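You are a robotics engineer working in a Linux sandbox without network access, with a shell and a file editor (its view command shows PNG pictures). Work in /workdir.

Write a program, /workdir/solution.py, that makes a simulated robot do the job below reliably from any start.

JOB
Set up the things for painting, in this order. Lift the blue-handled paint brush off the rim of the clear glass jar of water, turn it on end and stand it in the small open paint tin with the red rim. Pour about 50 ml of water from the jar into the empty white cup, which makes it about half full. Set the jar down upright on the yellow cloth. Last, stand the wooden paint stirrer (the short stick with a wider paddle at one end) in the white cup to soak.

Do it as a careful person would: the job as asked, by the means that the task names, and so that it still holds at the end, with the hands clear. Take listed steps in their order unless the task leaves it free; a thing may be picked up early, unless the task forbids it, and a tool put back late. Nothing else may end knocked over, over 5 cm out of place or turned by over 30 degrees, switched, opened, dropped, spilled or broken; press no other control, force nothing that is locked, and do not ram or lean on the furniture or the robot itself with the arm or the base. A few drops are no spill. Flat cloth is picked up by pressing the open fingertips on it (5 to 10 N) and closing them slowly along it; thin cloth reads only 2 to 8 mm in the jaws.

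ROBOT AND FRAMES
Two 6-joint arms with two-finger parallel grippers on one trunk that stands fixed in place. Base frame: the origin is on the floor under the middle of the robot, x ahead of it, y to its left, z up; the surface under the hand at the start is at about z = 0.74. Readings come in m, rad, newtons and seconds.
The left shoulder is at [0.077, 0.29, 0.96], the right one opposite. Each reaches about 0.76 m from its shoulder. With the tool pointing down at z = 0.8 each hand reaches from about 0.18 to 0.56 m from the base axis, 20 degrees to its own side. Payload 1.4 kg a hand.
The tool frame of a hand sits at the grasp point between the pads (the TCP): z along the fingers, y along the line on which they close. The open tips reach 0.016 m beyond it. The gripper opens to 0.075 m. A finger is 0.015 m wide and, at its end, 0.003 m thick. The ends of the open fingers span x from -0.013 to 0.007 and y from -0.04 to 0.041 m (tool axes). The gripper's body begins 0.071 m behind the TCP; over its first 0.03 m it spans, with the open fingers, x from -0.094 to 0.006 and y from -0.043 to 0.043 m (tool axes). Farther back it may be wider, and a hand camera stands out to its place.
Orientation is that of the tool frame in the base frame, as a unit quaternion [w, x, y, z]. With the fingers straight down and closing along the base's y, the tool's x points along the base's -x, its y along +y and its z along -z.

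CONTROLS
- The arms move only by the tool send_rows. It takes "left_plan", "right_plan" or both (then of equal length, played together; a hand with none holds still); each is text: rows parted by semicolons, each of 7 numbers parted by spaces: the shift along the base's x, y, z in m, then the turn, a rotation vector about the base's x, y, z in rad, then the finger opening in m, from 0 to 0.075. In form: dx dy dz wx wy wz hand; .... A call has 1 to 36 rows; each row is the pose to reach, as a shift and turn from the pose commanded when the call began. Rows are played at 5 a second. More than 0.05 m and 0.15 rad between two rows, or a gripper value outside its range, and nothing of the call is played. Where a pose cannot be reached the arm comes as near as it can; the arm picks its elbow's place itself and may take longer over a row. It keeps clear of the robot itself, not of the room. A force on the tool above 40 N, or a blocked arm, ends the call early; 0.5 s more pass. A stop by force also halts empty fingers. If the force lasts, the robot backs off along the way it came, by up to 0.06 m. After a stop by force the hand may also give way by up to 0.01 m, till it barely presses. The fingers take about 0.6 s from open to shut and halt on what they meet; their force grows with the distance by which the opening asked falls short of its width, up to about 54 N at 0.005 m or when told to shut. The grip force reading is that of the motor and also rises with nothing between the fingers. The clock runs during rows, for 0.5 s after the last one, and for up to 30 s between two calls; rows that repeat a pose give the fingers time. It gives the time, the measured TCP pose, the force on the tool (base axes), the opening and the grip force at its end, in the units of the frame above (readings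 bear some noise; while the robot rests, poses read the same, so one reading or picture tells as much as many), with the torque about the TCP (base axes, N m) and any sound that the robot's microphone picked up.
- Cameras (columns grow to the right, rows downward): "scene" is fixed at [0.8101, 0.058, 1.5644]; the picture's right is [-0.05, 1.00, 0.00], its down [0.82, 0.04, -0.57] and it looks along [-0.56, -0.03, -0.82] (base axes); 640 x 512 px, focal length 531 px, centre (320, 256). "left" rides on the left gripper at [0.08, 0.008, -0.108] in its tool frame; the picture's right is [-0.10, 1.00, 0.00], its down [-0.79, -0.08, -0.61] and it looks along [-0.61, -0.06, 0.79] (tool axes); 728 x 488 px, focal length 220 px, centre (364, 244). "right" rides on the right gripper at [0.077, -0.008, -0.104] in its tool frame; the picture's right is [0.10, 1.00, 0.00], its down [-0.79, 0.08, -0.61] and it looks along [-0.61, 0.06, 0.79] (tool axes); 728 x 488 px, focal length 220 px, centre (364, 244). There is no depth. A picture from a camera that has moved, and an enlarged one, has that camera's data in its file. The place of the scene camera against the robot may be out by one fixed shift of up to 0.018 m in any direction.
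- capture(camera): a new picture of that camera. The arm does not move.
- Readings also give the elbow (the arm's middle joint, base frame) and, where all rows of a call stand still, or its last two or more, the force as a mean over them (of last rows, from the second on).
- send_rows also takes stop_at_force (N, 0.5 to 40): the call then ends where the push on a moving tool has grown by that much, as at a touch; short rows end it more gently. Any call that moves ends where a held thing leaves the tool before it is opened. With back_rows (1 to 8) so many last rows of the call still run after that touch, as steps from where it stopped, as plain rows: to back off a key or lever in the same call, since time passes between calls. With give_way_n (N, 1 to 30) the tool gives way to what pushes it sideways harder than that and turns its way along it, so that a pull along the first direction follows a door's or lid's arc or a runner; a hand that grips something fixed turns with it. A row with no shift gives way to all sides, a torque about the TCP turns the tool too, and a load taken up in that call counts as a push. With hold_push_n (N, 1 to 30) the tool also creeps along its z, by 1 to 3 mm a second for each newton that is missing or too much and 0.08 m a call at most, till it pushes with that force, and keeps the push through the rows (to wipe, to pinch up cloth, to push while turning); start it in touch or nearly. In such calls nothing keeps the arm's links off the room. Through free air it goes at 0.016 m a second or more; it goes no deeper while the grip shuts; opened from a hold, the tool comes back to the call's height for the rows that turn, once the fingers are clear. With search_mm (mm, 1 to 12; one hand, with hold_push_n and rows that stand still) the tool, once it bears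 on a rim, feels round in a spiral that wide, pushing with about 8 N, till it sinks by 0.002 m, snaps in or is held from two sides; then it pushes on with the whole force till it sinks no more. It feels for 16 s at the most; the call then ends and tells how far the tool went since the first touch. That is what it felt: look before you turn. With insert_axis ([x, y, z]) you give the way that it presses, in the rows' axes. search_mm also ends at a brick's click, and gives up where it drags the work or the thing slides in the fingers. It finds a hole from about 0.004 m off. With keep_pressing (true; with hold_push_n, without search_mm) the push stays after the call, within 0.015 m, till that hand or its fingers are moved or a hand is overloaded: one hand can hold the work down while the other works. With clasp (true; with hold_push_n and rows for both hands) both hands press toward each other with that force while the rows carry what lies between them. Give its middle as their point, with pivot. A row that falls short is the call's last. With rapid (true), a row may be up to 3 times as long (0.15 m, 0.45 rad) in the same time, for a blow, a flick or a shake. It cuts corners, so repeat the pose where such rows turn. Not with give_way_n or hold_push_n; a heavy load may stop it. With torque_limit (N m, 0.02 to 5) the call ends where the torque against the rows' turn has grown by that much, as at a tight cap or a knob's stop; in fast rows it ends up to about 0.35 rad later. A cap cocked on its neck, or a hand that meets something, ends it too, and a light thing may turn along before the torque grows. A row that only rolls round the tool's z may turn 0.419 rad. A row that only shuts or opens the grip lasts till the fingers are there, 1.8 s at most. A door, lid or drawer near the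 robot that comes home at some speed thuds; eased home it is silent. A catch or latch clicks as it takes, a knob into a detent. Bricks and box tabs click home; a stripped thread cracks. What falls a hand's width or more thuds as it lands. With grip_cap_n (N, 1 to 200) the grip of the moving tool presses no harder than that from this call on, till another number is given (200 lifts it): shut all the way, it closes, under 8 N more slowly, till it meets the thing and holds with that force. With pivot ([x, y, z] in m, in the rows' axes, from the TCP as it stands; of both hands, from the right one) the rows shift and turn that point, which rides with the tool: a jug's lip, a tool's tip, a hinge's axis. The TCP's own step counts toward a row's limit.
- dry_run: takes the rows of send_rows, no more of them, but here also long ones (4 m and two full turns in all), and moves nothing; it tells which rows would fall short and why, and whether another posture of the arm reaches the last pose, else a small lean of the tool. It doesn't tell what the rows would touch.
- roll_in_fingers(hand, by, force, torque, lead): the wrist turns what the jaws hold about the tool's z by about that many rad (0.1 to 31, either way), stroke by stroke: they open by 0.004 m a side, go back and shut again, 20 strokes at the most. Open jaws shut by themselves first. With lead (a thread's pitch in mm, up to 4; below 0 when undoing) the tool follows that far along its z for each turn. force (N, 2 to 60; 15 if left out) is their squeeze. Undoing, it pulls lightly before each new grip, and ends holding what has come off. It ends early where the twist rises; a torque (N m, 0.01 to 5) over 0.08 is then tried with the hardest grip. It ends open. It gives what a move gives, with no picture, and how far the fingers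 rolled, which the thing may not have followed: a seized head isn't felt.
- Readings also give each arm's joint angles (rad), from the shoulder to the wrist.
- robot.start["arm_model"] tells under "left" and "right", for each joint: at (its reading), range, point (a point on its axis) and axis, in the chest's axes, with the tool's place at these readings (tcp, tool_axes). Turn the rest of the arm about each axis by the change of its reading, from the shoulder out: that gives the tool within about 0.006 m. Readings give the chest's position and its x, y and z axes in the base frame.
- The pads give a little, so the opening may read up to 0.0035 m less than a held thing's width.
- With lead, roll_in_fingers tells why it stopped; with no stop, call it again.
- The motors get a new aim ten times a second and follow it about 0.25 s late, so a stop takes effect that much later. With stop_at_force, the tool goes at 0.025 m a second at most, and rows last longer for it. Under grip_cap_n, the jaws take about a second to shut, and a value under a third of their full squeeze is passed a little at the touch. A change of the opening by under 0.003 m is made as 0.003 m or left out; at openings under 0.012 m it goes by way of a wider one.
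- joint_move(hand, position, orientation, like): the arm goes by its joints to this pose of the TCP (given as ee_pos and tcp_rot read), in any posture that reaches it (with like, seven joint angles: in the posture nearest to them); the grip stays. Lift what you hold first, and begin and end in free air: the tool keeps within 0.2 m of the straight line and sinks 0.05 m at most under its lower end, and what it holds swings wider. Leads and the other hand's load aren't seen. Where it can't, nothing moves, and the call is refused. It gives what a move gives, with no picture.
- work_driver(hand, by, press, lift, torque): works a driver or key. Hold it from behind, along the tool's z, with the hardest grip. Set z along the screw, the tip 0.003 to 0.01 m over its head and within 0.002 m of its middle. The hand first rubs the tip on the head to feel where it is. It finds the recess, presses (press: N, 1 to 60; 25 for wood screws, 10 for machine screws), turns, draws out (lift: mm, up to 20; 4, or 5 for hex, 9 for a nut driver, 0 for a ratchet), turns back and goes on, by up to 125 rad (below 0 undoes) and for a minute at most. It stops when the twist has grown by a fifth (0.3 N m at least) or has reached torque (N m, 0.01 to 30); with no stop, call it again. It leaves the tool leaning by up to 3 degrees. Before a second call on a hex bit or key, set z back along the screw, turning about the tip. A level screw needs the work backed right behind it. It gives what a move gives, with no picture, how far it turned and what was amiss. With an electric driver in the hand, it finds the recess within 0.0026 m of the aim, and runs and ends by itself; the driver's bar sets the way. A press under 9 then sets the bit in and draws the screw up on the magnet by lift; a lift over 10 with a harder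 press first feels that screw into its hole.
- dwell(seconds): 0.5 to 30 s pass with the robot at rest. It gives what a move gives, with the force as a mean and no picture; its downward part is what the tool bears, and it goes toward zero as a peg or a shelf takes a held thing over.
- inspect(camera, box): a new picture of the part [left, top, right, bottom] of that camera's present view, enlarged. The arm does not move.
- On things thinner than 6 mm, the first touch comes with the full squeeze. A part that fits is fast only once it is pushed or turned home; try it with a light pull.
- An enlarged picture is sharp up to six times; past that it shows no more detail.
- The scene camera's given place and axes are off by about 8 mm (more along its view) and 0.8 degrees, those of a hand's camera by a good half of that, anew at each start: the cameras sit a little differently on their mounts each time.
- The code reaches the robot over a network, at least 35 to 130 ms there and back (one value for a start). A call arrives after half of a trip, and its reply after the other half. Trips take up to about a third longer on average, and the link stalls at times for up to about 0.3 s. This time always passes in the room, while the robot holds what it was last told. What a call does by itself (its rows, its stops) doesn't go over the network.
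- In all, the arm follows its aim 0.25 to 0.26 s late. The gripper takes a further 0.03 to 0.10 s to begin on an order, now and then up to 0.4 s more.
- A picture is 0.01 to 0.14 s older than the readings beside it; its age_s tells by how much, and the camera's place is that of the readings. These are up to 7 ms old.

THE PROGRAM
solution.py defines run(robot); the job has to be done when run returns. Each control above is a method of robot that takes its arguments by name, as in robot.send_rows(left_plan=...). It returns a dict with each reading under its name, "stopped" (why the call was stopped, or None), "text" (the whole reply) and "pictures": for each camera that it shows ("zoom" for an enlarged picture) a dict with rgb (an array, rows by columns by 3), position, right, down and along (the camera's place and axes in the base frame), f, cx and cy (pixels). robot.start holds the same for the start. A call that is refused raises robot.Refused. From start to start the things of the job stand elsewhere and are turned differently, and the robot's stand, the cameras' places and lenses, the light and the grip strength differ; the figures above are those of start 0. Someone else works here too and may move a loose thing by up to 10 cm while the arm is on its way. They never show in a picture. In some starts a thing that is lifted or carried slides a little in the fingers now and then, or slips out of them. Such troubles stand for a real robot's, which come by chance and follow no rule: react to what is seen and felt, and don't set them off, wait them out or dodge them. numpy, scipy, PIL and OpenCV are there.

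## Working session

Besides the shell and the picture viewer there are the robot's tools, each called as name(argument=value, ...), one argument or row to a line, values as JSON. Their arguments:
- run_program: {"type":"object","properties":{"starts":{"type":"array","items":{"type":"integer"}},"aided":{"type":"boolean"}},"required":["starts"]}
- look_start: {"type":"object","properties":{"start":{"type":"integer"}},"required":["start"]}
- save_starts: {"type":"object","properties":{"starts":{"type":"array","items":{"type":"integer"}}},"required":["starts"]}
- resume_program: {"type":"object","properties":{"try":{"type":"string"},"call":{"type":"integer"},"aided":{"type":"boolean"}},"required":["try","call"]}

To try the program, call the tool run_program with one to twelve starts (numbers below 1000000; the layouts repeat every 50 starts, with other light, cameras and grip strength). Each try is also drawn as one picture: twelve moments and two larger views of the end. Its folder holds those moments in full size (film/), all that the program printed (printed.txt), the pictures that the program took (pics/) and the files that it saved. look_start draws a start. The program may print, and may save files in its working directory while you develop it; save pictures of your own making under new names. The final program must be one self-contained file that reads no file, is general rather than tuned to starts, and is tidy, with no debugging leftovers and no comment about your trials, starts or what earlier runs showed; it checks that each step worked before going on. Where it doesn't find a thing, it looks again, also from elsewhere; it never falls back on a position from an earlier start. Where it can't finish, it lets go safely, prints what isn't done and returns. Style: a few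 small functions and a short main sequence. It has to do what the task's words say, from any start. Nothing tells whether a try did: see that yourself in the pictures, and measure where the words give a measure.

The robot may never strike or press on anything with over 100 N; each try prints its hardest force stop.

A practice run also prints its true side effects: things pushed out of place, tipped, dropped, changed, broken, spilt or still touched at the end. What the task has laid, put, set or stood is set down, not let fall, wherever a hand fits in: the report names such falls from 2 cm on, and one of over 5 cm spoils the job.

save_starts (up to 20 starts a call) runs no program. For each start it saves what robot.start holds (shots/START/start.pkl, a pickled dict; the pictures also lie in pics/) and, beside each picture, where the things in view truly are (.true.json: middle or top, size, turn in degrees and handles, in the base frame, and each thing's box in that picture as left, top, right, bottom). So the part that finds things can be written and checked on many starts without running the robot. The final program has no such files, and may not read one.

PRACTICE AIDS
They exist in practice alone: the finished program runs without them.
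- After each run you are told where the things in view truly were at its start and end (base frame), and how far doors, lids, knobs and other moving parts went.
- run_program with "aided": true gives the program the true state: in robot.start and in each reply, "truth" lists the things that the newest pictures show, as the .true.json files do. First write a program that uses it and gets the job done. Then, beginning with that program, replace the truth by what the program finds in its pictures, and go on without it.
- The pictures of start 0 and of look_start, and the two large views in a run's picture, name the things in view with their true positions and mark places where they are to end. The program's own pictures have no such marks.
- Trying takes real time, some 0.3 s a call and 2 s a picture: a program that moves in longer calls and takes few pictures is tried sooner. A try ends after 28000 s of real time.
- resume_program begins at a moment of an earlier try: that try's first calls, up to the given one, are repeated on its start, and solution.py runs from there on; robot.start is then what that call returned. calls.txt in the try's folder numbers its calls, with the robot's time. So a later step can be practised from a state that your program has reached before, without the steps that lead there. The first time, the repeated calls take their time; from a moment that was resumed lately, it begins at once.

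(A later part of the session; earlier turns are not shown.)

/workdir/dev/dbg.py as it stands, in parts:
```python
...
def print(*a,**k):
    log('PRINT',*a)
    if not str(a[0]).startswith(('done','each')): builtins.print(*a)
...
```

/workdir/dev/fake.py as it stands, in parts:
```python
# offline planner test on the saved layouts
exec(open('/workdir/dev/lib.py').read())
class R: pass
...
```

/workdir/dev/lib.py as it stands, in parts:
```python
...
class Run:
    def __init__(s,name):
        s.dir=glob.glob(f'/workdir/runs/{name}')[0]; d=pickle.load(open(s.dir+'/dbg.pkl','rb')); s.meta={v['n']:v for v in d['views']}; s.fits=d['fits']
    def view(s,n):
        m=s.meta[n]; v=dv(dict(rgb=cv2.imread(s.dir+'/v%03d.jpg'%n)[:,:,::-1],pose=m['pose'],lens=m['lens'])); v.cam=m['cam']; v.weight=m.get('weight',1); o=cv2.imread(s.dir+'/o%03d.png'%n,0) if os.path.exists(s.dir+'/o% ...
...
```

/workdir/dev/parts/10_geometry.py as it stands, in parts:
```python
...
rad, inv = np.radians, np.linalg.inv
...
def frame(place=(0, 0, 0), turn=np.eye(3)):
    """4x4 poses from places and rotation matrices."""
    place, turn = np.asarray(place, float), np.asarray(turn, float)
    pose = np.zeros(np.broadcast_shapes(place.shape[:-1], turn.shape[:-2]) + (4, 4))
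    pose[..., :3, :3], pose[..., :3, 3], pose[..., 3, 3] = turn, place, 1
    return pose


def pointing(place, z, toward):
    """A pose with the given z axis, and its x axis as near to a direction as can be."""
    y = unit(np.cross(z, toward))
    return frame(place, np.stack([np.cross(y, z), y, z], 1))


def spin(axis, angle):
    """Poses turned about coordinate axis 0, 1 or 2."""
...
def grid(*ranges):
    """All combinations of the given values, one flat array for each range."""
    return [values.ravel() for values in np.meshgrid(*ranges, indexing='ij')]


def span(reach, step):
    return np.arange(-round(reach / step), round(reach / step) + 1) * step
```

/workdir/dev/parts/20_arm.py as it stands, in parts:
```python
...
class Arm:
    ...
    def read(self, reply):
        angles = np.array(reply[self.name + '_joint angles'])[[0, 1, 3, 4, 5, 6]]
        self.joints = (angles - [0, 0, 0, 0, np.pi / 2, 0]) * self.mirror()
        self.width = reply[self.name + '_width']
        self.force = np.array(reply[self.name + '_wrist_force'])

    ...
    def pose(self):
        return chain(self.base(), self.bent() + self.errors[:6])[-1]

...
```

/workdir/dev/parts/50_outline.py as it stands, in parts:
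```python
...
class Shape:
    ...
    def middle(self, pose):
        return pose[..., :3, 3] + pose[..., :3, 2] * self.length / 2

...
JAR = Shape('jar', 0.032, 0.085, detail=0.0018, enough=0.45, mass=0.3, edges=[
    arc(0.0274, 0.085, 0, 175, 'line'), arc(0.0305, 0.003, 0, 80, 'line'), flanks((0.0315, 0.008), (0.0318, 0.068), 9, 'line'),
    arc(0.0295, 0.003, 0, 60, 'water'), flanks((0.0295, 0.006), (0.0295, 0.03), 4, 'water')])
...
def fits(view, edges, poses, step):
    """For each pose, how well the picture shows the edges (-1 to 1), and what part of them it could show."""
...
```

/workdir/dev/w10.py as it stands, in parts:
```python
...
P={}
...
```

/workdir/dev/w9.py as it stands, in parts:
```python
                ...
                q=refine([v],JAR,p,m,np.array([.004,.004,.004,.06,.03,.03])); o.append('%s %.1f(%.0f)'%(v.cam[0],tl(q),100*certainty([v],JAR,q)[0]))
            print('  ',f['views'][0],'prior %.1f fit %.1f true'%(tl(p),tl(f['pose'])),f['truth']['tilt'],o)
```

run_program(
  starts=[70,75,76,77,78,79,80],
  aided=true,
)

```text
start 70: the program ran to its end; ended at 332 s after 291 calls; force stops 0; side effects: none; picture: runs/034_start70/film.png
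truly, at the start (base frame, m): paint brush middle [0.356, 0.021, 0.83], turned -90.0 degrees; paint pot middle [0.322, 0.175, 0.763], turned -33.0 degrees; water jar middle [0.355, 0.02, 0.782], turned -90.0 degrees; mixing cup middle [0.374, -0.061, 0.77], turned 81.0 degrees; yellow duster middle [0.573, 0.056, 0.74], its own corners [[0.473, 0.16, 0.741], [0.467, -0.038, 0.741], [0.666, -0.044, 0.742], [0.672, 0.153, 0.741]], 100% lying open; paint stirrer middle [0.214, -0.222, 0.744], turned 151.0 degrees; model skip middle [0.48, -0.095, 0.763], turned 0.0 degrees; model timber middle [0.535, -0.238, 0.747], turned -85.0 degrees; model timber middle [0.56, -0.175, 0.747], turned -104.0 degrees; spare wheel middle [0.47, -0.345, 0.751], turned -90.0 degrees; spare floor panel middle [0.495, 0.35, 0.744], turned -90.0 degrees; model timber middle [0.55, -0.26, 0.747], turned -86.0 degrees; cup of nuts middle [0.605, -0.085, 0.77], turned -90.0 degrees; model pallet middle [0.575, -0.355, 0.745], turned -99.0 degrees
truly, at the end (base frame, m): paint brush middle [0.32, 0.157, 0.823], turned -74.0 degrees; paint pot middle [0.321, 0.173, 0.763], turned -33.0 degrees; water jar middle [0.573, 0.057, 0.783], turned -166.0 degrees; mixing cup middle [0.36, -0.143, 0.77], turned 81.0 degrees; yellow duster middle [0.573, 0.056, 0.74], its own corners [[0.473, 0.16, 0.741], [0.467, -0.038, 0.741], [0.666, -0.044, 0.742], [0.672, 0.153, 0.741]], 100% lying open; paint stirrer middle [0.36, -0.126, 0.797], turned -92.0 degrees; far cab door middle [0.349, -0.645, 0.899], turned to 0.0 degrees (shut 0.0, open 80.0); stray screw middle [0.441, -0.281, 0.742], turned 20.0 degrees; spare wheel middle [0.47, -0.345, 0.751], turned -90.0 degrees; spare floor panel middle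 [0.495, 0.35, 0.744], turned -90.0 degrees; stray screw middle [0.432, -0.157, 0.742], turned -106.0 degrees; green battery middle [0.48, -0.45, 0.75], turned -86.0 degrees; model timber middle [0.535, -0.238, 0.747], turned -85.0 degrees; model truck middle [0.262, -0.857, 0.885], turned -90.0 degrees
truly, parts that move: far cab door turns from 0 (shut) to 80 (open) degrees: 0 at the start, 0 to 0 on the way, 0 at the end; near cab door turns from 0 (shut) to 80 (open) degrees: 0 at the start, 0 to 0 on the way, 0 at the end; charger start button slides from 0 (shut) to 2 (open) mm: -0 at the start, -0 to -0 on the way, -0 at the end
the cup is not where it was; trying again
cup 51.67218539255494 jar 133.28108658084278 52.55625960001069

start 75: the program ran to its end; ended at 342 s after 304 calls; force stops 0; side effects: none; picture: runs/034_start75/film.png
truly, at the start (base frame, m): paint brush middle [0.456, 0.071, 0.83], turned -90.0 degrees; paint pot middle [0.376, 0.143, 0.763], turned 159.0 degrees; water jar middle [0.455, 0.07, 0.782], turned -90.0 degrees; mixing cup middle [0.432, -0.056, 0.77], turned -120.0 degrees; yellow duster middle [0.673, 0.106, 0.74], its own corners [[0.573, 0.21, 0.741], [0.567, 0.012, 0.741], [0.766, 0.006, 0.742], [0.772, 0.203, 0.741]], 100% lying open; paint stirrer middle [0.407, -0.259, 0.744], turned 54.0 degrees; stray screw middle [0.514, 0.493, 0.742], turned -111.0 degrees; model skip middle [0.58, -0.045, 0.763], turned 0.0 degrees; spare floor panel middle [0.595, 0.4, 0.744], turned -90.0 degrees; loading ramp middle [0.57, 0.627, 0.746], turned -90.0 degrees
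truly, at the end (base frame, m): paint brush middle [0.372, 0.119, 0.823], turned 104.0 degrees; paint pot middle [0.374, 0.134, 0.763], turned 164.0 degrees; water jar middle [0.617, 0.096, 0.783], turned -102.0 degrees; mixing cup middle [0.437, -0.054, 0.77], turned -119.0 degrees; yellow duster middle [0.673, 0.106, 0.74], its own corners [[0.573, 0.21, 0.741], [0.567, 0.012, 0.741], [0.766, 0.006, 0.742], [0.772, 0.203, 0.741]], 100% lying open; paint stirrer middle [0.431, -0.038, 0.798], turned -76.0 degrees; near cab door middle [0.275, -0.595, 0.899], turned to 0.0 degrees (shut 0.0, open 80.0); far cab door middle [0.449, -0.595, 0.899], turned to 0.0 degrees (shut 0.0, open 80.0); model truck middle [0.362, -0.807, 0.885], turned -90.0 degrees; truck front wheels middle [0.362, -0.615, 0.783], turned to -0.0 degrees (shut 0.0, open 360.0)
truly, parts that move: truck front wheels turns from 0 (shut) to 360 (open) degrees: -0 at the start, -0 to -0 on the way, -0 at the end; near cab door turns from 0 (shut) to 80 (open) degrees: 0 at the start, 0 to 0 on the way, 0 at the end; far cab door turns from 0 (shut) to 80 (open) degrees: 0 at the start, 0 to 0 on the way, 0 at the end
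cup 47.137812867976216 jar 133.7727224718416 49.003179687281076

start 76: the program ran to its end; ended at 432 s after 391 calls; force stops 0; side effects: none; picture: runs/034_start76/film.png
truly, at the start (base frame, m): paint brush middle [0.456, 0.021, 0.83], turned -90.0 degrees; paint pot middle [0.367, 0.103, 0.763], turned -107.0 degrees; water jar middle [0.455, 0.02, 0.782], turned -90.0 degrees; mixing cup middle [0.456, -0.09, 0.77], turned -156.0 degrees; yellow duster middle [0.673, 0.056, 0.74], its own corners [[0.573, 0.16, 0.741], [0.567, -0.038, 0.741], [0.766, -0.044, 0.742], [0.772, 0.153, 0.741]], 100% lying open; paint stirrer middle [0.426, -0.268, 0.744], turned 30.0 degrees; model skip middle [0.58, -0.095, 0.763], turned 0.0 degrees; spare wheel middle [0.57, -0.345, 0.751], turned -90.0 degrees; model timber middle [0.635, -0.238, 0.747], turned -85.0 degrees; model timber middle [0.66, -0.175, 0.747], turned -104.0 degrees
truly, at the end (base frame, m): paint brush middle [0.381, 0.114, 0.823], turned 45.0 degrees; paint pot middle [0.368, 0.103, 0.763], turned -108.0 degrees; water jar middle [0.631, 0.028, 0.783], turned -108.0 degrees; mixing cup middle [0.456, -0.09, 0.77], turned -156.0 degrees; yellow duster middle [0.673, 0.056, 0.74], its own corners [[0.573, 0.16, 0.741], [0.567, -0.038, 0.741], [0.766, -0.044, 0.742], [0.772, 0.153, 0.741]], 100% lying open; paint stirrer middle [0.453, -0.073, 0.797], turned -80.0 degrees; near cab door middle [0.275, -0.645, 0.899], turned to 0.0 degrees (shut 0.0, open 80.0); far cab door middle [0.449, -0.645, 0.899], turned to 0.0 degrees (shut 0.0, open 80.0); stray screw middle [0.514, 0.443, 0.742], turned -111.0 degrees
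truly, parts that move: near cab door turns from 0 (shut) to 80 (open) degrees: 0 at the start, 0 to 0 on the way, 0 at the end; far cab door turns from 0 (shut) to 80 (open) degrees: 0 at the start, 0 to 0 on the way, 0 at the end; truck front wheels turns from 0 (shut) to 360 (open) degrees: -0 at the start, -0 to -0 on the way, -0 at the end
cup 39.23807115538375 jar 133.28108658084278 42.37531195417161
cup 58.95023577026812 jar 90.13499372694335 17.271292240529576
the right arm finds no clear way; trying again
the stirrer is not where it was; trying again

start 77: the program ran to its end; ended at 316 s after 292 calls; force stops 0; side effects: none; picture: runs/034_start77/film.png
truly, at the start (base frame, m): paint brush middle [0.456, 0.071, 0.83], turned -90.0 degrees; paint pot middle [0.457, 0.166, 0.763], turned 9.0 degrees; water jar middle [0.455, 0.07, 0.782], turned -90.0 degrees; mixing cup middle [0.365, -0.028, 0.77], turned 73.0 degrees; yellow duster middle [0.673, 0.106, 0.74], its own corners [[0.573, 0.21, 0.741], [0.567, 0.012, 0.741], [0.766, 0.006, 0.742], [0.772, 0.203, 0.741]], 100% lying open; paint stirrer middle [0.353, -0.164, 0.744], turned 142.0 degrees; model skip middle [0.58, -0.045, 0.763], turned 0.0 degrees; stray screw middle [0.541, -0.231, 0.742], turned 20.0 degrees
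truly, at the end (base frame, m): paint brush middle [0.476, 0.179, 0.823], turned -135.0 degrees; paint pot middle [0.463, 0.168, 0.763], turned 9.0 degrees; water jar middle [0.66, 0.127, 0.783], turned -79.0 degrees; mixing cup middle [0.365, -0.028, 0.77], turned 73.0 degrees; yellow duster middle [0.673, 0.106, 0.74], its own corners [[0.573, 0.21, 0.741], [0.567, 0.012, 0.741], [0.766, 0.006, 0.742], [0.772, 0.203, 0.741]], 100% lying open; paint stirrer middle [0.369, -0.011, 0.798], turned -96.0 degrees; near cab door middle [0.275, -0.595, 0.899], turned to 0.0 degrees (shut 0.0, open 80.0); far cab door middle [0.449, -0.595, 0.899], turned to 0.0 degrees (shut 0.0, open 80.0); model truck middle [0.362, -0.807, 0.885], turned -90.0 degrees; truck front wheels middle [0.362, -0.615, 0.783], turned to -0.0 degrees (shut 0.0, open 360.0); stray screw middle [0.53, 0.305, 0.742], turned -35.0 degrees
truly, parts that move: far cab door turns from 0 (shut) to 80 (open) degrees: 0 at the start, 0 to 0 on the way, 0 at the end; truck front wheels turns from 0 (shut) to 360 (open) degrees: -0 at the start, -0 to -0 on the way, -0 at the end; near cab door turns from 0 (shut) to 80 (open) degrees: 0 at the start, 0 to 0 on the way, 0 at the end; charger start button slides from 0 (shut) to 2 (open) mm: -0 at the start, -0 to -0 on the way, -0 at the end
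cup 43.52841494826398 jar 133.76641028590691 45.7028060688678

start 78: the program ran to its end; ended at 348 s after 294 calls; force stops 0; side effects: none; picture: runs/034_start78/film.png
truly, at the start (base frame, m): paint brush middle [0.406, 0.071, 0.83], turned -90.0 degrees; paint pot middle [0.452, 0.215, 0.763], turned -133.0 degrees; water jar middle [0.405, 0.07, 0.782], turned -90.0 degrees; mixing cup middle [0.415, -0.112, 0.77], turned -52.0 degrees; yellow duster middle [0.623, 0.106, 0.74], its own corners [[0.523, 0.21, 0.741], [0.517, 0.012, 0.741], [0.716, 0.006, 0.742], [0.722, 0.203, 0.741]], 100% lying open; paint stirrer middle [0.391, -0.224, 0.744], turned 168.0 degrees; model skip middle [0.53, -0.045, 0.763], turned 0.0 degrees; spare wheel middle [0.52, -0.295, 0.751], turned -90.0 degrees; model timber middle [0.585, -0.188, 0.747], turned -85.0 degrees; model timber middle [0.61, -0.125, 0.747], turned -104.0 degrees; model timber middle [0.6, -0.21, 0.747], turned -86.0 degrees; spare floor panel middle [0.545, 0.4, 0.744], turned -90.0 degrees
truly, at the end (base frame, m): paint brush middle [0.458, 0.231, 0.823], turned 177.0 degrees; paint pot middle [0.453, 0.215, 0.763], turned -134.0 degrees; water jar middle [0.594, 0.079, 0.783], turned -120.0 degrees; mixing cup middle [0.417, -0.11, 0.77], turned -52.0 degrees; yellow duster middle [0.623, 0.106, 0.74], its own corners [[0.523, 0.21, 0.741], [0.517, 0.012, 0.741], [0.716, 0.006, 0.742], [0.722, 0.203, 0.741]], 100% lying open; paint stirrer middle [0.434, -0.113, 0.798], turned 167.0 degrees; near cab door middle [0.225, -0.595, 0.899], turned to 0.0 degrees (shut 0.0, open 80.0); far cab door middle [0.399, -0.595, 0.899], turned to 0.0 degrees (shut 0.0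, open 80.0); model truck middle [0.312, -0.807, 0.885], turned -90.0 degrees; stray screw middle [0.491, -0.231, 0.742], turned 20.0 degrees; truck front wheels middle [0.312, -0.615, 0.783], turned to -0.0 degrees (shut 0.0, open 360.0); spare wheel middle [0.52, -0.295, 0.751], turned -90.0 degrees; green battery middle [0.53, -0.4, 0.75], turned -86.0 degrees; spare floor panel middle [0.545, 0.4, 0.744], turned -90.0 degrees
truly, parts that move: near cab door turns from 0 (shut) to 80 (open) degrees: 0 at the start, 0 to 0 on the way, 0 at the end; far cab door turns from 0 (shut) to 80 (open) degrees: 0 at the start, 0 to 0 on the way, 0 at the end; truck front wheels turns from 0 (shut) to 360 (open) degrees: -0 at the start, -0 to -0 on the way, -0 at the end
cup 51.67218539255494 jar 132.7174204171795 54.67461423191793

start 79: the program ran to its end; ended at 353 s after 311 calls; force stops 0; side effects: none; picture: runs/034_start79/film.png
truly, at the start (base frame, m): paint brush middle [0.52, -0.016, 0.83], turned -45.0 degrees; paint pot middle [0.37, 0.079, 0.763], turned -39.0 degrees; water jar middle [0.52, -0.017, 0.782], turned -45.0 degrees; mixing cup middle [0.525, -0.144, 0.77], turned 130.0 degrees; yellow duster middle [0.648, 0.162, 0.74], its own corners [[0.504, 0.165, 0.741], [0.64, 0.021, 0.741], [0.785, 0.157, 0.742], [0.649, 0.301, 0.741]], 100% lying open; paint stirrer middle [0.599, -0.276, 0.744], turned -78.0 degrees; stray screw middle [0.407, 0.202, 0.742], turned 10.0 degrees; stray screw middle [0.262, 0.323, 0.742], turned -66.0 degrees; spare floor panel middle [0.385, 0.315, 0.744], turned -45.0 degrees
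truly, at the end (base frame, m): paint brush middle [0.364, 0.062, 0.823], turned 84.0 degrees; paint pot middle [0.369, 0.076, 0.763], turned -38.0 degrees; water jar middle [0.636, 0.125, 0.783], turned -13.0 degrees; mixing cup middle [0.526, -0.146, 0.77], turned 131.0 degrees; yellow duster middle [0.648, 0.162, 0.74], its own corners [[0.504, 0.165, 0.741], [0.64, 0.021, 0.741], [0.785, 0.157, 0.742], [0.649, 0.301, 0.741]], 100% lying open; paint stirrer middle [0.521, -0.129, 0.797], turned -72.0 degrees; stray screw middle [0.262, 0.323, 0.742], turned -66.0 degrees; spare floor panel middle [0.385, 0.315, 0.744], turned -45.0 degrees; loading ramp middle [0.207, 0.458, 0.746], turned -45.0 degrees; plywood bracket blank middle [0.332, 0.481, 0.742], turned -58.0 degrees; stray screw middle [0.407, 0.202, 0.742], turned 10.0 degrees; sanding block middle [0.435, 0.456, 0.753], turned 43.0 degrees; red bracket blank middle [0.307, 0.559, 0.742], turned -21.0 degrees; white bracket blank middle [0.23, 0.583, 0.742], turned -45.0 degrees; drill switch middle [0.418, 0.552, 0.754], turned to -0.0 degrees (shut 0.0, open 24.0); drill chuck middle [0.437, 0.649, 0.861], turned to 0.0 degrees (shut 0.0, open 360.0)
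truly, parts that move: drill switch turns from 0 (shut) to 24 (open) degrees: -0 at the start, -0 to -0 on the way, -0 at the end; drill chuck turns from 0 (shut) to 360 (open) degrees: 0 at the start, 0 to 0 on the way, 0 at the end
cup 50.00756806006061 jar 134.64807208423605 50.918967598521576
something is in the way to the stirrer; trying again

start 80: the program ran to its end; ended at 333 s after 291 calls; force stops 0; side effects: none; picture: runs/034_start80/film.png
truly, at the start (base frame, m): paint brush middle [0.456, 0.071, 0.83], turned -90.0 degrees; paint pot middle [0.449, 0.224, 0.763], turned -157.0 degrees; water jar middle [0.455, 0.07, 0.782], turned -90.0 degrees; mixing cup middle [0.47, -0.12, 0.77], turned -176.0 degrees; yellow duster middle [0.673, 0.106, 0.74], its own corners [[0.573, 0.21, 0.741], [0.567, 0.012, 0.741], [0.766, 0.006, 0.742], [0.772, 0.203, 0.741]], 100% lying open; paint stirrer middle [0.319, -0.163, 0.744], turned 169.0 degrees; model skip middle [0.58, -0.045, 0.763], turned 0.0 degrees; spare wheel middle [0.57, -0.295, 0.751], turned -90.0 degrees; spare floor panel middle [0.595, 0.4, 0.744], turned -90.0 degrees; model timber middle [0.635, -0.188, 0.747], turned -85.0 degrees; loading ramp middle [0.57, 0.627, 0.746], turned -90.0 degrees; model timber middle [0.65, -0.21, 0.747], turned -86.0 degrees
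truly, at the end (base frame, m): paint brush middle [0.453, 0.202, 0.823], turned 114.0 degrees; paint pot middle [0.45, 0.217, 0.763], turned -153.0 degrees; water jar middle [0.636, 0.064, 0.783], turned -122.0 degrees; mixing cup middle [0.472, -0.119, 0.77], turned -176.0 degrees; yellow duster middle [0.673, 0.106, 0.74], its own corners [[0.573, 0.21, 0.741], [0.567, 0.012, 0.741], [0.766, 0.006, 0.742], [0.772, 0.203, 0.741]], 100% lying open; paint stirrer middle [0.476, -0.102, 0.797], turned -106.0 degrees; near cab door middle [0.275, -0.595, 0.899], turned to 0.0 degrees (shut 0.0, open 80.0); far cab door middle [0.449, -0.595, 0.899], turned to 0.0 degrees (shut 0.0, open 80.0); model truck middle [0.362, -0.807, 0.885], turned -90.0 degrees; truck front wheels middle [0.362, -0.615, 0.783], turned to -0.0 degrees (shut 0.0, open 360.0); stray screw middle [0.541, -0.231, 0.742], turned 20.0 degrees
truly, parts that move: near cab door turns from 0 (shut) to 80 (open) degrees: 0 at the start, 0 to 0 on the way, 0 at the end; far cab door turns from 0 (shut) to 80 (open) degrees: 0 at the start, 0 to 0 on the way, 0 at the end; truck front wheels turns from 0 (shut) to 360 (open) degrees: -0 at the start, -0 to -0 on the way, -0 at the end
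cup 47.137812867976216 jar 133.96457933253942 51.26195637724723
```

```bash
cd /workdir/runs; for r in 034_start7[0-9] 034_start80 027_start6[69] 027_start7[1-4]; do echo "== $r $(grep best_jar_grasp $r/log.txt | cut -d' ' -f4-14 | head -1| tr -d '()[]')"; grep -E "LIP|each stroke|PRINT cup" $r/log.txt | sed 's/PRINT //; s/each //' | sed -E 's/([0-9]\.[0-9])[0-9]+/\1/g' | cut -c1-110; done
```

```text
== 034_start70 'right', 38.1, 34.8, 115.3, 0.5, -32.6, -44. , 'down 45' 4s
221 stroke water 133.3 tilts 48.6 71.0 rows 25
229 LIP 24 rows tilt 46.4 46 est [6.6 -0.3 45.3] true [6.3 -1.5 43. ]
233 LIP 3 rows tilt 48.6 49 est [2.7 1.8 41.1] true [2.3 -0.2 40.1]
239 LIP 26 rows tilt 43.0 43 est [2.5 0.3 49.2] true [1.4 -1.1 49. ]
249 cup 51.6 jar 133.2 52.5
== 034_start75 'right', 41.4, 44.6, 105.7, -21.8, -4.6, -1.3, 'down 37' 2s
218 stroke water 133.8 tilts 48.6 71.0 rows 25
226 LIP 23 rows tilt 46.7 45 est [6.7 -0.6 50.9] true [6.3 -1.7 49.8]
230 LIP 3 rows tilt 48.3 47 est [2.4 0.9 40.2] true [2.3 1.1 40.4]
235 LIP 26 rows tilt 43.2 42 est [1.8 1.2 45.6] true [1.4 1.6 45.8]
245 cup 47.1 jar 133.7 49.0
== 034_start76 'right', 44.1, 42.7, 108.8, -17.6, 23.7, 17.6, 'down 37' 4s
231 stroke water 133.3 tilts 48.6 71.0 rows 25
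239 LIP 24 rows tilt 46.6 44 est [5.3 1.9 51.6] true [3.1 2.8 49.9]
244 LIP 3 rows tilt 48.4 45 est [3.2 -2.5 42.6] true [0.8 -2.9 40.3]
249 LIP 26 rows tilt 43.1 40 est [2.6 1.9 43.4] true [1.2 1.2 41.9]
259 cup 39.2 jar 133.2 42.3
265 stroke water 90.1 tilts 59.9 72.5 rows 18
274 LIP 29 rows tilt 57.5 51 est [9.5 1. 34.6] true [3.4 0.6 29.2]
279 LIP 8 rows tilt 59.6 59 est [1.5 0. 30.5] true [0.6 -1.9 29.3]
284 LIP 19 rows tilt 54.4 54 est [4.1 -0.6 30.4] true [2.8 -1.7 30. ]
294 cup 58.9 jar 90.1 17.2
== 034_start77 'left', -38.7, 34.9, 123.2, -23.5, -30.5, -26.4, 'down 37' 2s
202 stroke water 133.8 tilts 48.6 71.0 rows 25
210 LIP 24 rows tilt 46.9 45 est [6.9 1.6 51.2] true [5.1 2.6 45.6]
214 LIP 3 rows tilt 48.5 46 est [3.5 -2.1 42.2] true [5. -2.4 40.2]
220 LIP 26 rows tilt 43.1 41 est [-0.2 0.7 43.5] true [1.6 0.4 40.9]
229 cup 43.5 jar 133.7 45.7
== 034_start78 'right', 47.5, 38. , 111.1, -16.5, -0.3, 0.9, 'down 45' 3s
230 stroke water 132.7 tilts 48.6 71.0 rows 25
238 LIP 23 rows tilt 46.9 47 est [6.9 1.4 46.9] true [4.9 0.9 46.6]
243 LIP 3 rows tilt 48.2 48 est [2.7 0.2 40.9] true [1.6 0.5 41.5]
249 LIP 26 rows tilt 43.3 43 est [1.9 -0.8 48.1] true [0.7 -0.9 47.8]
258 cup 51.6 jar 132.7 54.6
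== 034_start79 'right', 37.4, 43.8, 112.4, -35.5, 19.8, 12.6, 'down 31' 2s
217 stroke water 134.6 tilts 48.1 70.5 rows 25
225 LIP 23 rows tilt 46.4 47 est [5.1 -1.8 52.4] true [5.7 -2.2 50. ]
229 LIP 3 rows tilt 47.8 48 est [2.5 3.1 46.1] true [4.3 2.1 44.8]
235 LIP 26 rows tilt 42.5 43 est [3.2 -2.3 41.1] true [2.8 -3.1 39.5]
245 cup 50.0 jar 134.6 50.9
== 034_start80 'right', 43.3, 42.6, 108.8, -26.2, -1.5, 1.9, 'down 37' 3s
217 stroke water 134.0 tilts 48.6 71.0 rows 25
225 LIP 23 rows tilt 46.9 46 est [6.6 -0.3 47.6] true [3.9 1.7 46.6]
229 LIP 3 rows tilt 48.6 48 est [2.7 -0.7 43.1] true [2.9 0.5 42.1]
235 LIP 26 rows tilt 42.9 42 est [0.8 2.1 44.6] true [0.7 2.8 44.1]
244 cup 47.1 jar 133.9 51.2
== 027_start66 'right', 45. , 46.9, 99.7, -14.2, -22.5, -16.5, 'down 37' 1s
221 stroke water 134.1 tilts 48.6 71.0 rows 25
230 LIP 23 rows tilt 47.2 47 est [4. -0.9 46.6] true [4.4 -0.2 45.3]
235 LIP 4 rows tilt 48.7 49 est [2.8 -0.5 41. ] true [3.4 -0.9 41. ]
241 LIP 26 rows tilt 43.0 43 est [2.1 1.4 46.8] true [2.8 1.6 47. ]
251 cup 52.0 jar 134.1 52.9
== 027_start69 'left', -27.5, 21.6, 142.2, -29.9, 1.4, 0.8, 'down 45' 5s
229 stroke water 134.0 tilts 48.6 71.0 rows 25
238 LIP 23 rows tilt 46.3 46 est [8.9 0.6 49.8] true [7.7 1. 48.1]
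243 LIP 3 rows tilt 48.7 49 est [1.5 0.5 41.9] true [1.6 0.6 42. ]
249 LIP 26 rows tilt 43.1 43 est [1.4 0.3 43.7] true [1.4 0.6 43.9]
259 cup 51.2 jar 133.9 56.0
== 027_start71 'right', 48.7, 35.9, 124.2, -31. , -8.6, -7.4, 'down 37' 2s
214 stroke water 133.3 tilts 49.1 71.5 rows 25
222 LIP 24 rows tilt 47.6 48 est [4.8 -0.7 48.1] true [4.4 -0.5 46. ]
227 LIP 3 rows tilt 48.9 49 est [3.2 -0.2 40.9] true [3.9 0.3 39.9]
233 LIP 26 rows tilt 43.4 43 est [4.6 -0.5 47.3] true [5.2 0.2 46.7]
243 cup 53.3 jar 133.2 55.5
== 027_start72 'right', 44.7, 38.5, 117.2, -29.4, -11.2, -7.6, 'down 37' 2s
212 stroke water 134.2 tilts 48.6 71.0 rows 25
219 LIP 23 rows tilt 47.3 47 est [6.1 -1.3 46.6] true [2.9 -0.2 46.3]
222 LIP 3 rows tilt 48.5 48 est [4.3 -0.7 41.7] true [4. 3.2 42.2]
228 LIP 26 rows tilt 42.6 43 est [1.6 0.1 49.8] true [1.5 4.5 49.3]
238 cup 50.0 jar 134.1 47.6
== 027_start73 'left', -17.7, 29.7, 124.4, -12.7, 27.6, 35.8, 'down 45' 2s
211 stroke water 133.8 tilts 48.6 71.0 rows 25
220 LIP 23 rows tilt 46.7 47 est [7.3 -0.6 49. ] true [6.2 -0.9 46.8]
224 LIP 3 rows tilt 48.7 49 est [1.7 1.4 43.6] true [2.7 2.2 42.1]
230 LIP 26 rows tilt 43.3 43 est [2.8 -2.4 41.6] true [3.9 -1.9 40.8]
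239 cup 52.5 jar 133.7 54.8
== 027_start74 'right', 46.2, 44.6, 88.2, 31.1, -34.4, -68.9, 'down 55' 2s
230 stroke water 133.8 tilts 48.6 71.0 rows 25
239 LIP 22 rows tilt 46.5 47 est [7.1 0.7 44.6] true [2.4 1.4 43.9]
243 LIP 3 rows tilt 48.4 49 est [1.8 1.1 41.8] true [1.9 2.1 42.3]
249 LIP 26 rows tilt 43.6 44 est [2.7 -0.6 48.3] true [3.4 -0.3 48.5]
259 cup 54.6 jar 133.8 56.1
```

```bash
cd /workdir/runs; for r in 034_start75 034_start76 034_start77 034_start78; do echo "== $r"; awk '/holding jar/{p=1} p&&/fit jar/{print} /PRINT cup/{exit}' $r/log.txt | cut -c1-150 | sed 's/fit jar //'; grep -A1 "grip #" $r/log.txt | grep -E "w[56][0-9]" | head -1; done
```

```text
== 034_start75
218 v127 0.61/1.6 (s65/5 l74/3 r57/8) d [-1.3 -0.5 1.4] 0 tilt 1 err [0.6 -1.1 0.6] 2 0.811
218 v127 0.60/1.6 (s65/5 l74/3 r56/8) d [-0.8 -0.6 1.8] 0 tilt 1 err [1.1 -1.2 1. ] 2 0.811
218 v127 0.61/1.6 (s65/5 l72/3 r56/8) d [-1. -0.5 1.5] 1 tilt 1 err [0.5 -0.7 0.6] 2 0.811
226 v133 0.72/1.9 (s76/4 l58/7 r73/8) d [1. 0.1 -0.8] 0 tilt 47 err [2.3 -0.6 0.3] 45 0.779
226 v133 0.74/1.9 (s77/4 l59/7 r75/8) d [0.4 -0.2 -0.1] 0 tilt 47 err [1.7 -0.9 1. ] 45 0.779
226 v133 0.70/2.0 (s75/4 l65/7 r69/8) d [0.8 -0. -4.3] 5 tilt 41 err [0.1 1.3 -0.5] 45 0.779
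204 grip #170 w63.2 (4s)
== 034_start76
231 v128 0.59/2.0 (s63/6 l66/7 r55/8) d [-0.1 -1.1 0.6] 0 tilt 1 err [9.6 1.5 1.3] 4 0.806
231 v128 0.60/2.0 (s64/6 l67/7 r55/8) d [0.1 -1.4 0.8] 0 tilt 1 err [9.8 1.2 1.5] 4 0.806
231 v128 0.64/2.0 (s65/5 l69/7 r63/8) d [-0.9 1.5 0.5] 2 tilt 3 err [9.2 2.4 1.2] 4 0.806
239 v134 0.71/1.7 (s67/3 l75/6 r71/8) d [-0.4 -0. -0.3] 0 tilt 47 err [9.4 4.4 1.5] 44 0.783
239 v134 0.71/1.7 (s67/3 l75/6 r71/8) d [0. 0.2 -0.3] 0 tilt 47 err [9.8 4.7 1.4] 44 0.783
239 v134 0.73/1.7 (s65/3 l77/6 r76/8) d [-0.2 0.6 -0.8] 1 tilt 45 err [9.8 4.4 1.7] 44 0.783
216 grip #177 w62.3 (4s)
== 034_start77
202 v125 0.67/1.8 (s62/6 l71/8 r63/4) d [0.3 -1.4 1.4] 0 tilt 1 err [1.2 -1. 0.7] 1 0.809
202 v125 0.67/1.8 (s62/6 l72/8 r63/4) d [0.1 -1.4 1.3] 0 tilt 1 err [1. -1. 0.6] 1 0.809
202 v125 0.64/1.8 (s56/6 l69/8 r64/4) d [-2. -2.3 1.2] 2 tilt 1 err [-0.1 -1.3 0.4] 1 0.809
210 v131 0.69/1.7 (s85/1 l70/8 r59/8) d [-0.4 -1.4 -2.8] 0 tilt 47 err [3.3 -2.4 2.7] 45 0.783
210 v131 0.71/1.7 (s89/1 l71/8 r62/8) d [-0.6 -0.9 -3. ] 0 tilt 47 err [3.1 -1.9 2.6] 45 0.783
210 v131 0.71/1.7 (s86/1 l70/8 r66/8) d [-1.3 -1.1 -5. ] 4 tilt 43 err [0.6 -3.2 2.7] 45 0.783
193 grip #169 w63.5 (5s)
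== 034_start78
230 v127 0.62/1.6 (s64/5 l60/4 r61/8) d [2.4 -0.5 1.3] 0 tilt 1 err [-7. -0.6 1.3] 1 0.812
230 v127 0.61/1.7 (s64/5 l59/4 r60/8) d [2.3 -0.7 1.3] 0 tilt 1 err [-7.2 -0.8 1.2] 1 0.812
230 v127 0.64/1.6 (s67/5 l61/4 r62/8) d [1.3 -0.2 1.3] 1 tilt 1 err [-7.5 -0.8 1.3] 1 0.812
238 v133 0.77/2.3 (s79/7 l50/8 r82/8) d [0. 0.7 -0.4] 0 tilt 47 err [-6.9 -0.1 -0. ] 47 0.776
238 v133 0.77/2.3 (s79/7 l51/8 r82/8) d [-0.6 1.6 0.5] 0 tilt 47 err [-7.5 0.9 0.8] 47 0.776
238 v133 0.76/2.3 (s78/7 l50/8 r81/8) d [0. 0.8 -0.5] 1 tilt 46 err [-7.1 0.2 0.1] 47 0.776
216 grip #171 w63.3 (4s)
```

```bash
cd /workdir/dev; cat > w19.py <<'E'
exec(open('/workdir/dev/lib.py').read())
rows=[]
for d in sorted(glob.glob('/workdir/runs/0[23][0-9]_*')):
    name=d.split('/')[-1]
    if int(name[:3])<25 or not os.path.exists(d+'/dbg.pkl'): continue
    R=Run(name); seen=set()
    for f in R.fits:
        if f['shape']!='jar' or not f.get('truth') or f['pose'][2,2]>0.9 or tuple(f['views']) in seen: continue
        seen.add(tuple(f['views'])); rows.append((name,f))
angles=rad(span(9,0.5)); out=[]
for name,f in rows:
    R=Run(name); P=f['pose']; V=[R.view(n) for n in f['views']]; est=np.degrees(np.arccos(P[2,2]))
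    about=pointing(JAR.middle(P),P[:3,2],-Z)      # +y turn tilts further
    turned=about@spin(1,angles)@inv(about)@P
    C={}
    for v in V:
        u,w=grid(span(0.004,0.0005),span(0.004,0.0005)); sh=frame(np.c_[u,w]@v.pose[:3,:2].T)
        poses=(sh[None]@turned[:,None]).reshape(-1,4,4)
        for k,(ed,step) in enumerate(((JAR.edges[:3],0.0012),(JAR.edges[:3],0.0007),(JAR.edges[2:3],0.0012),(JAR.edges[2:3],0.0007))):
            C[v.cam,k]=fits(v,ed,poses,step)[0].reshape(len(angles),-1).max(1)
    own=[v.cam for v in V if v.cam!='scene' and np.linalg.norm(v.eye-JAR.middle(P))<0.2]
    out.append(dict(name=name,est=est,true=f['truth']['tilt'],C=C,own=own,views=f['views']))
    pk=lambda c:est+np.degrees(angles[np.argmax(c)])-f['truth']['tilt']
    print(name,own,'prior %.1f'%(est-f['truth']['tilt']),*['k%d:'%k+' '.join('%s%+.0f'%(v.cam[0],pk(C[v.cam,k])) for v in V)+' all%+.1f |'%pk(sum(C[v.cam,k] for v in V)) for k in range(4)],flush=True)
pickle.dump(out,open('w19.pkl','wb'))
E
python3 w19.py
```

```text
025_start61 ['right'] prior -0.3 k0:s+0 l-9 r-0 all-0.3 | k1:s+0 l-3 r-0 all-0.3 | k2:s+1 l-9 r-9 all-0.3 | k3:s+0 l-9 r-1 all+0.2 |
025_start63 ['right'] prior -0.4 k0:s+0 l-0 r-1 all-0.4 | k1:s+8 l-1 r-2 all-0.9 | k2:s+1 l+1 r+1 all+0.6 | k3:s+1 l+8 r-4 all+0.6 |
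025_start68 ['right'] prior -0.1 k0:s-3 l-4 r+0 all-1.1 | k1:s-2 l-5 r+0 all-0.6 | k2:s-3 l-3 r-3 all-3.1 | k3:s-3 l-3 r-3 all-3.1 |
026_start3 ['right'] prior 0.2 k0:s+1 l+2 r-0 all+0.7 | k1:s+1 l+2 r+1 all+0.7 | k2:s+2 l-1 r+6 all-1.3 | k3:s+3 l-2 r-2 all-1.8 |
026_start60 ['right'] prior -0.2 k0:s+2 l-3 r+2 all-1.2 | k1:s+1 l-4 r+2 all+0.3 | k2:s-4 l-9 r-3 all-3.7 | k3:s-4 l-9 r-2 all-4.2 |
026_start62 ['right'] prior 0.0 k0:s+2 l+2 r+1 all+0.5 | k1:s+2 l+2 r+1 all+0.5 | k2:s+0 l+7 r+0 all+2.5 | k3:s+1 l+3 r+0 all+0.5 |
026_start64 ['right'] prior -0.2 k0:s-2 l-1 r+0 all-0.7 | k1:s-2 l-1 r+0 all+0.3 | k2:s+3 l-9 r-1 all+3.3 | k3:s+2 l-9 r+1 all+1.8 |
026_start65 ['left'] prior -0.1 k0:s-1 l-0 r-1 all-0.6 | k1:s-2 l-0 r-2 all-0.6 | k2:s+5 l-2 r+6 all-0.6 | k3:s+5 l-1 r+6 all-0.6 |
026_start66 ['right'] prior -14.0 k0:s-16 l-5 r-12 all-11.5 | k1:s-17 l-5 r-12 all-11.5 | k2:s-5 l-5 r-7 all-5.0 | k3:s-13 l-5 r-7 all-5.0 |
027_start66 ['right'] prior 0.2 k0:s-9 l-3 r-0 all-0.3 | k1:s-7 l-3 r+1 all-2.8 | k2:s-9 l+2 r-9 all-8.8 | k3:s-9 l-3 r-9 all-8.8 |
027_start69 ['left'] prior 0.3 k0:s+9 l+1 r-1 all+0.3 | k1:s+9 l+0 r-1 all+0.8 | k2:s-9 l-5 r-9 all-7.2 | k3:s-9 l+1 r-7 all-5.2 |
027_start71 ['right'] prior -0.4 k0:s-1 l-1 r-2 all-1.4 | k1:s-1 l+0 r-2 all-1.4 | k2:s-1 l+2 r-2 all-1.4 | k3:s-1 l+2 r-1 all-0.9 |
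027_start72 ['right'] prior 0.3 k0:s-0 r+1 all+0.8 | k1:s-2 r+0 all+0.3 | k2:s-9 r-1 all-8.7 | k3:s-8 r+1 all-8.7 |
027_start73 ['left'] prior -0.3 k0:s-2 l+0 r+3 all+0.7 | k1:s-2 l-1 r+3 all+0.7 | k2:s+3 l-1 r+9 all+2.7 | k3:s+3 l-1 r+9 all+3.2 |
027_start74 ['right'] prior -0.5 k0:s-9 l-1 r+3 all-1.0 | k1:s-9 l-1 r+3 all-1.0 | k2:s-9 l+7 r-5 all-4.0 | k3:s-9 l+7 r-5 all-2.5 |
034_start70 ['right'] prior 0.4 k0:s+8 l-1 r+1 all+0.4 | k1:s+8 l-1 r+1 all+0.9 | k2:s+9 l-2 r-7 all+8.9 | k3:s+9 l-2 r-7 all+8.9 |
034_start75 ['right'] prior 1.7 k0:s+7 l-0 r+1 all+0.2 | k1:s+5 l+0 r+2 all+0.2 | k2:s+5 l-7 r+3 all+5.2 | k3:s+4 l-7 r+4 all+5.7 |
034_start76 ['right'] prior 2.6 k0:s+5 l+4 r+0 all+1.1 | k1:s-1 l+4 r+0 all+0.1 | k2:s+11 l+5 r-5 all+5.1 | k3:s+11 l+5 r-5 all+4.6 |
034_start76 ['right'] prior 6.5 k0:s+3 l+0 r-1 all+0.5 | k1:s+5 l+0 r-0 all+0.5 | k2:s+3 l+2 r+6 all+3.5 | k3:s+3 l+2 r+7 all+3.0 |
034_start77 ['left'] prior 1.9 k0:s+5 l+0 r-1 all-0.6 | k1:s-2 l+1 r-1 all-0.1 | k2:s+11 l-7 r+0 all+5.9 | k3:s+11 l-2 r+1 all+5.9 |
034_start78 ['right'] prior -0.1 k0:s+2 l-9 r-0 all-0.1 | k1:s+1 l-9 r-0 all+0.4 | k2:s+3 l-6 r-4 all-2.6 | k3:s+3 l-8 r-3 all-2.1 |
034_start79 ['right'] prior -0.6 k0:s-2 l-3 r-0 all-2.6 | k1:s-1 l-1 r-3 all-2.6 | k2:s-1 l-10 r-10 all-9.1 | k3:s-1 l-10 r-3 all-2.1 |
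034_start80 ['right'] prior 0.9 k0:s+5 l+0 r+0 all+0.4 | k1:s-5 l-0 r+0 all+0.4 | k2:s+7 l-1 r+0 all+7.4 | k3:s+7 l-0 r+2 all+5.9 |
```

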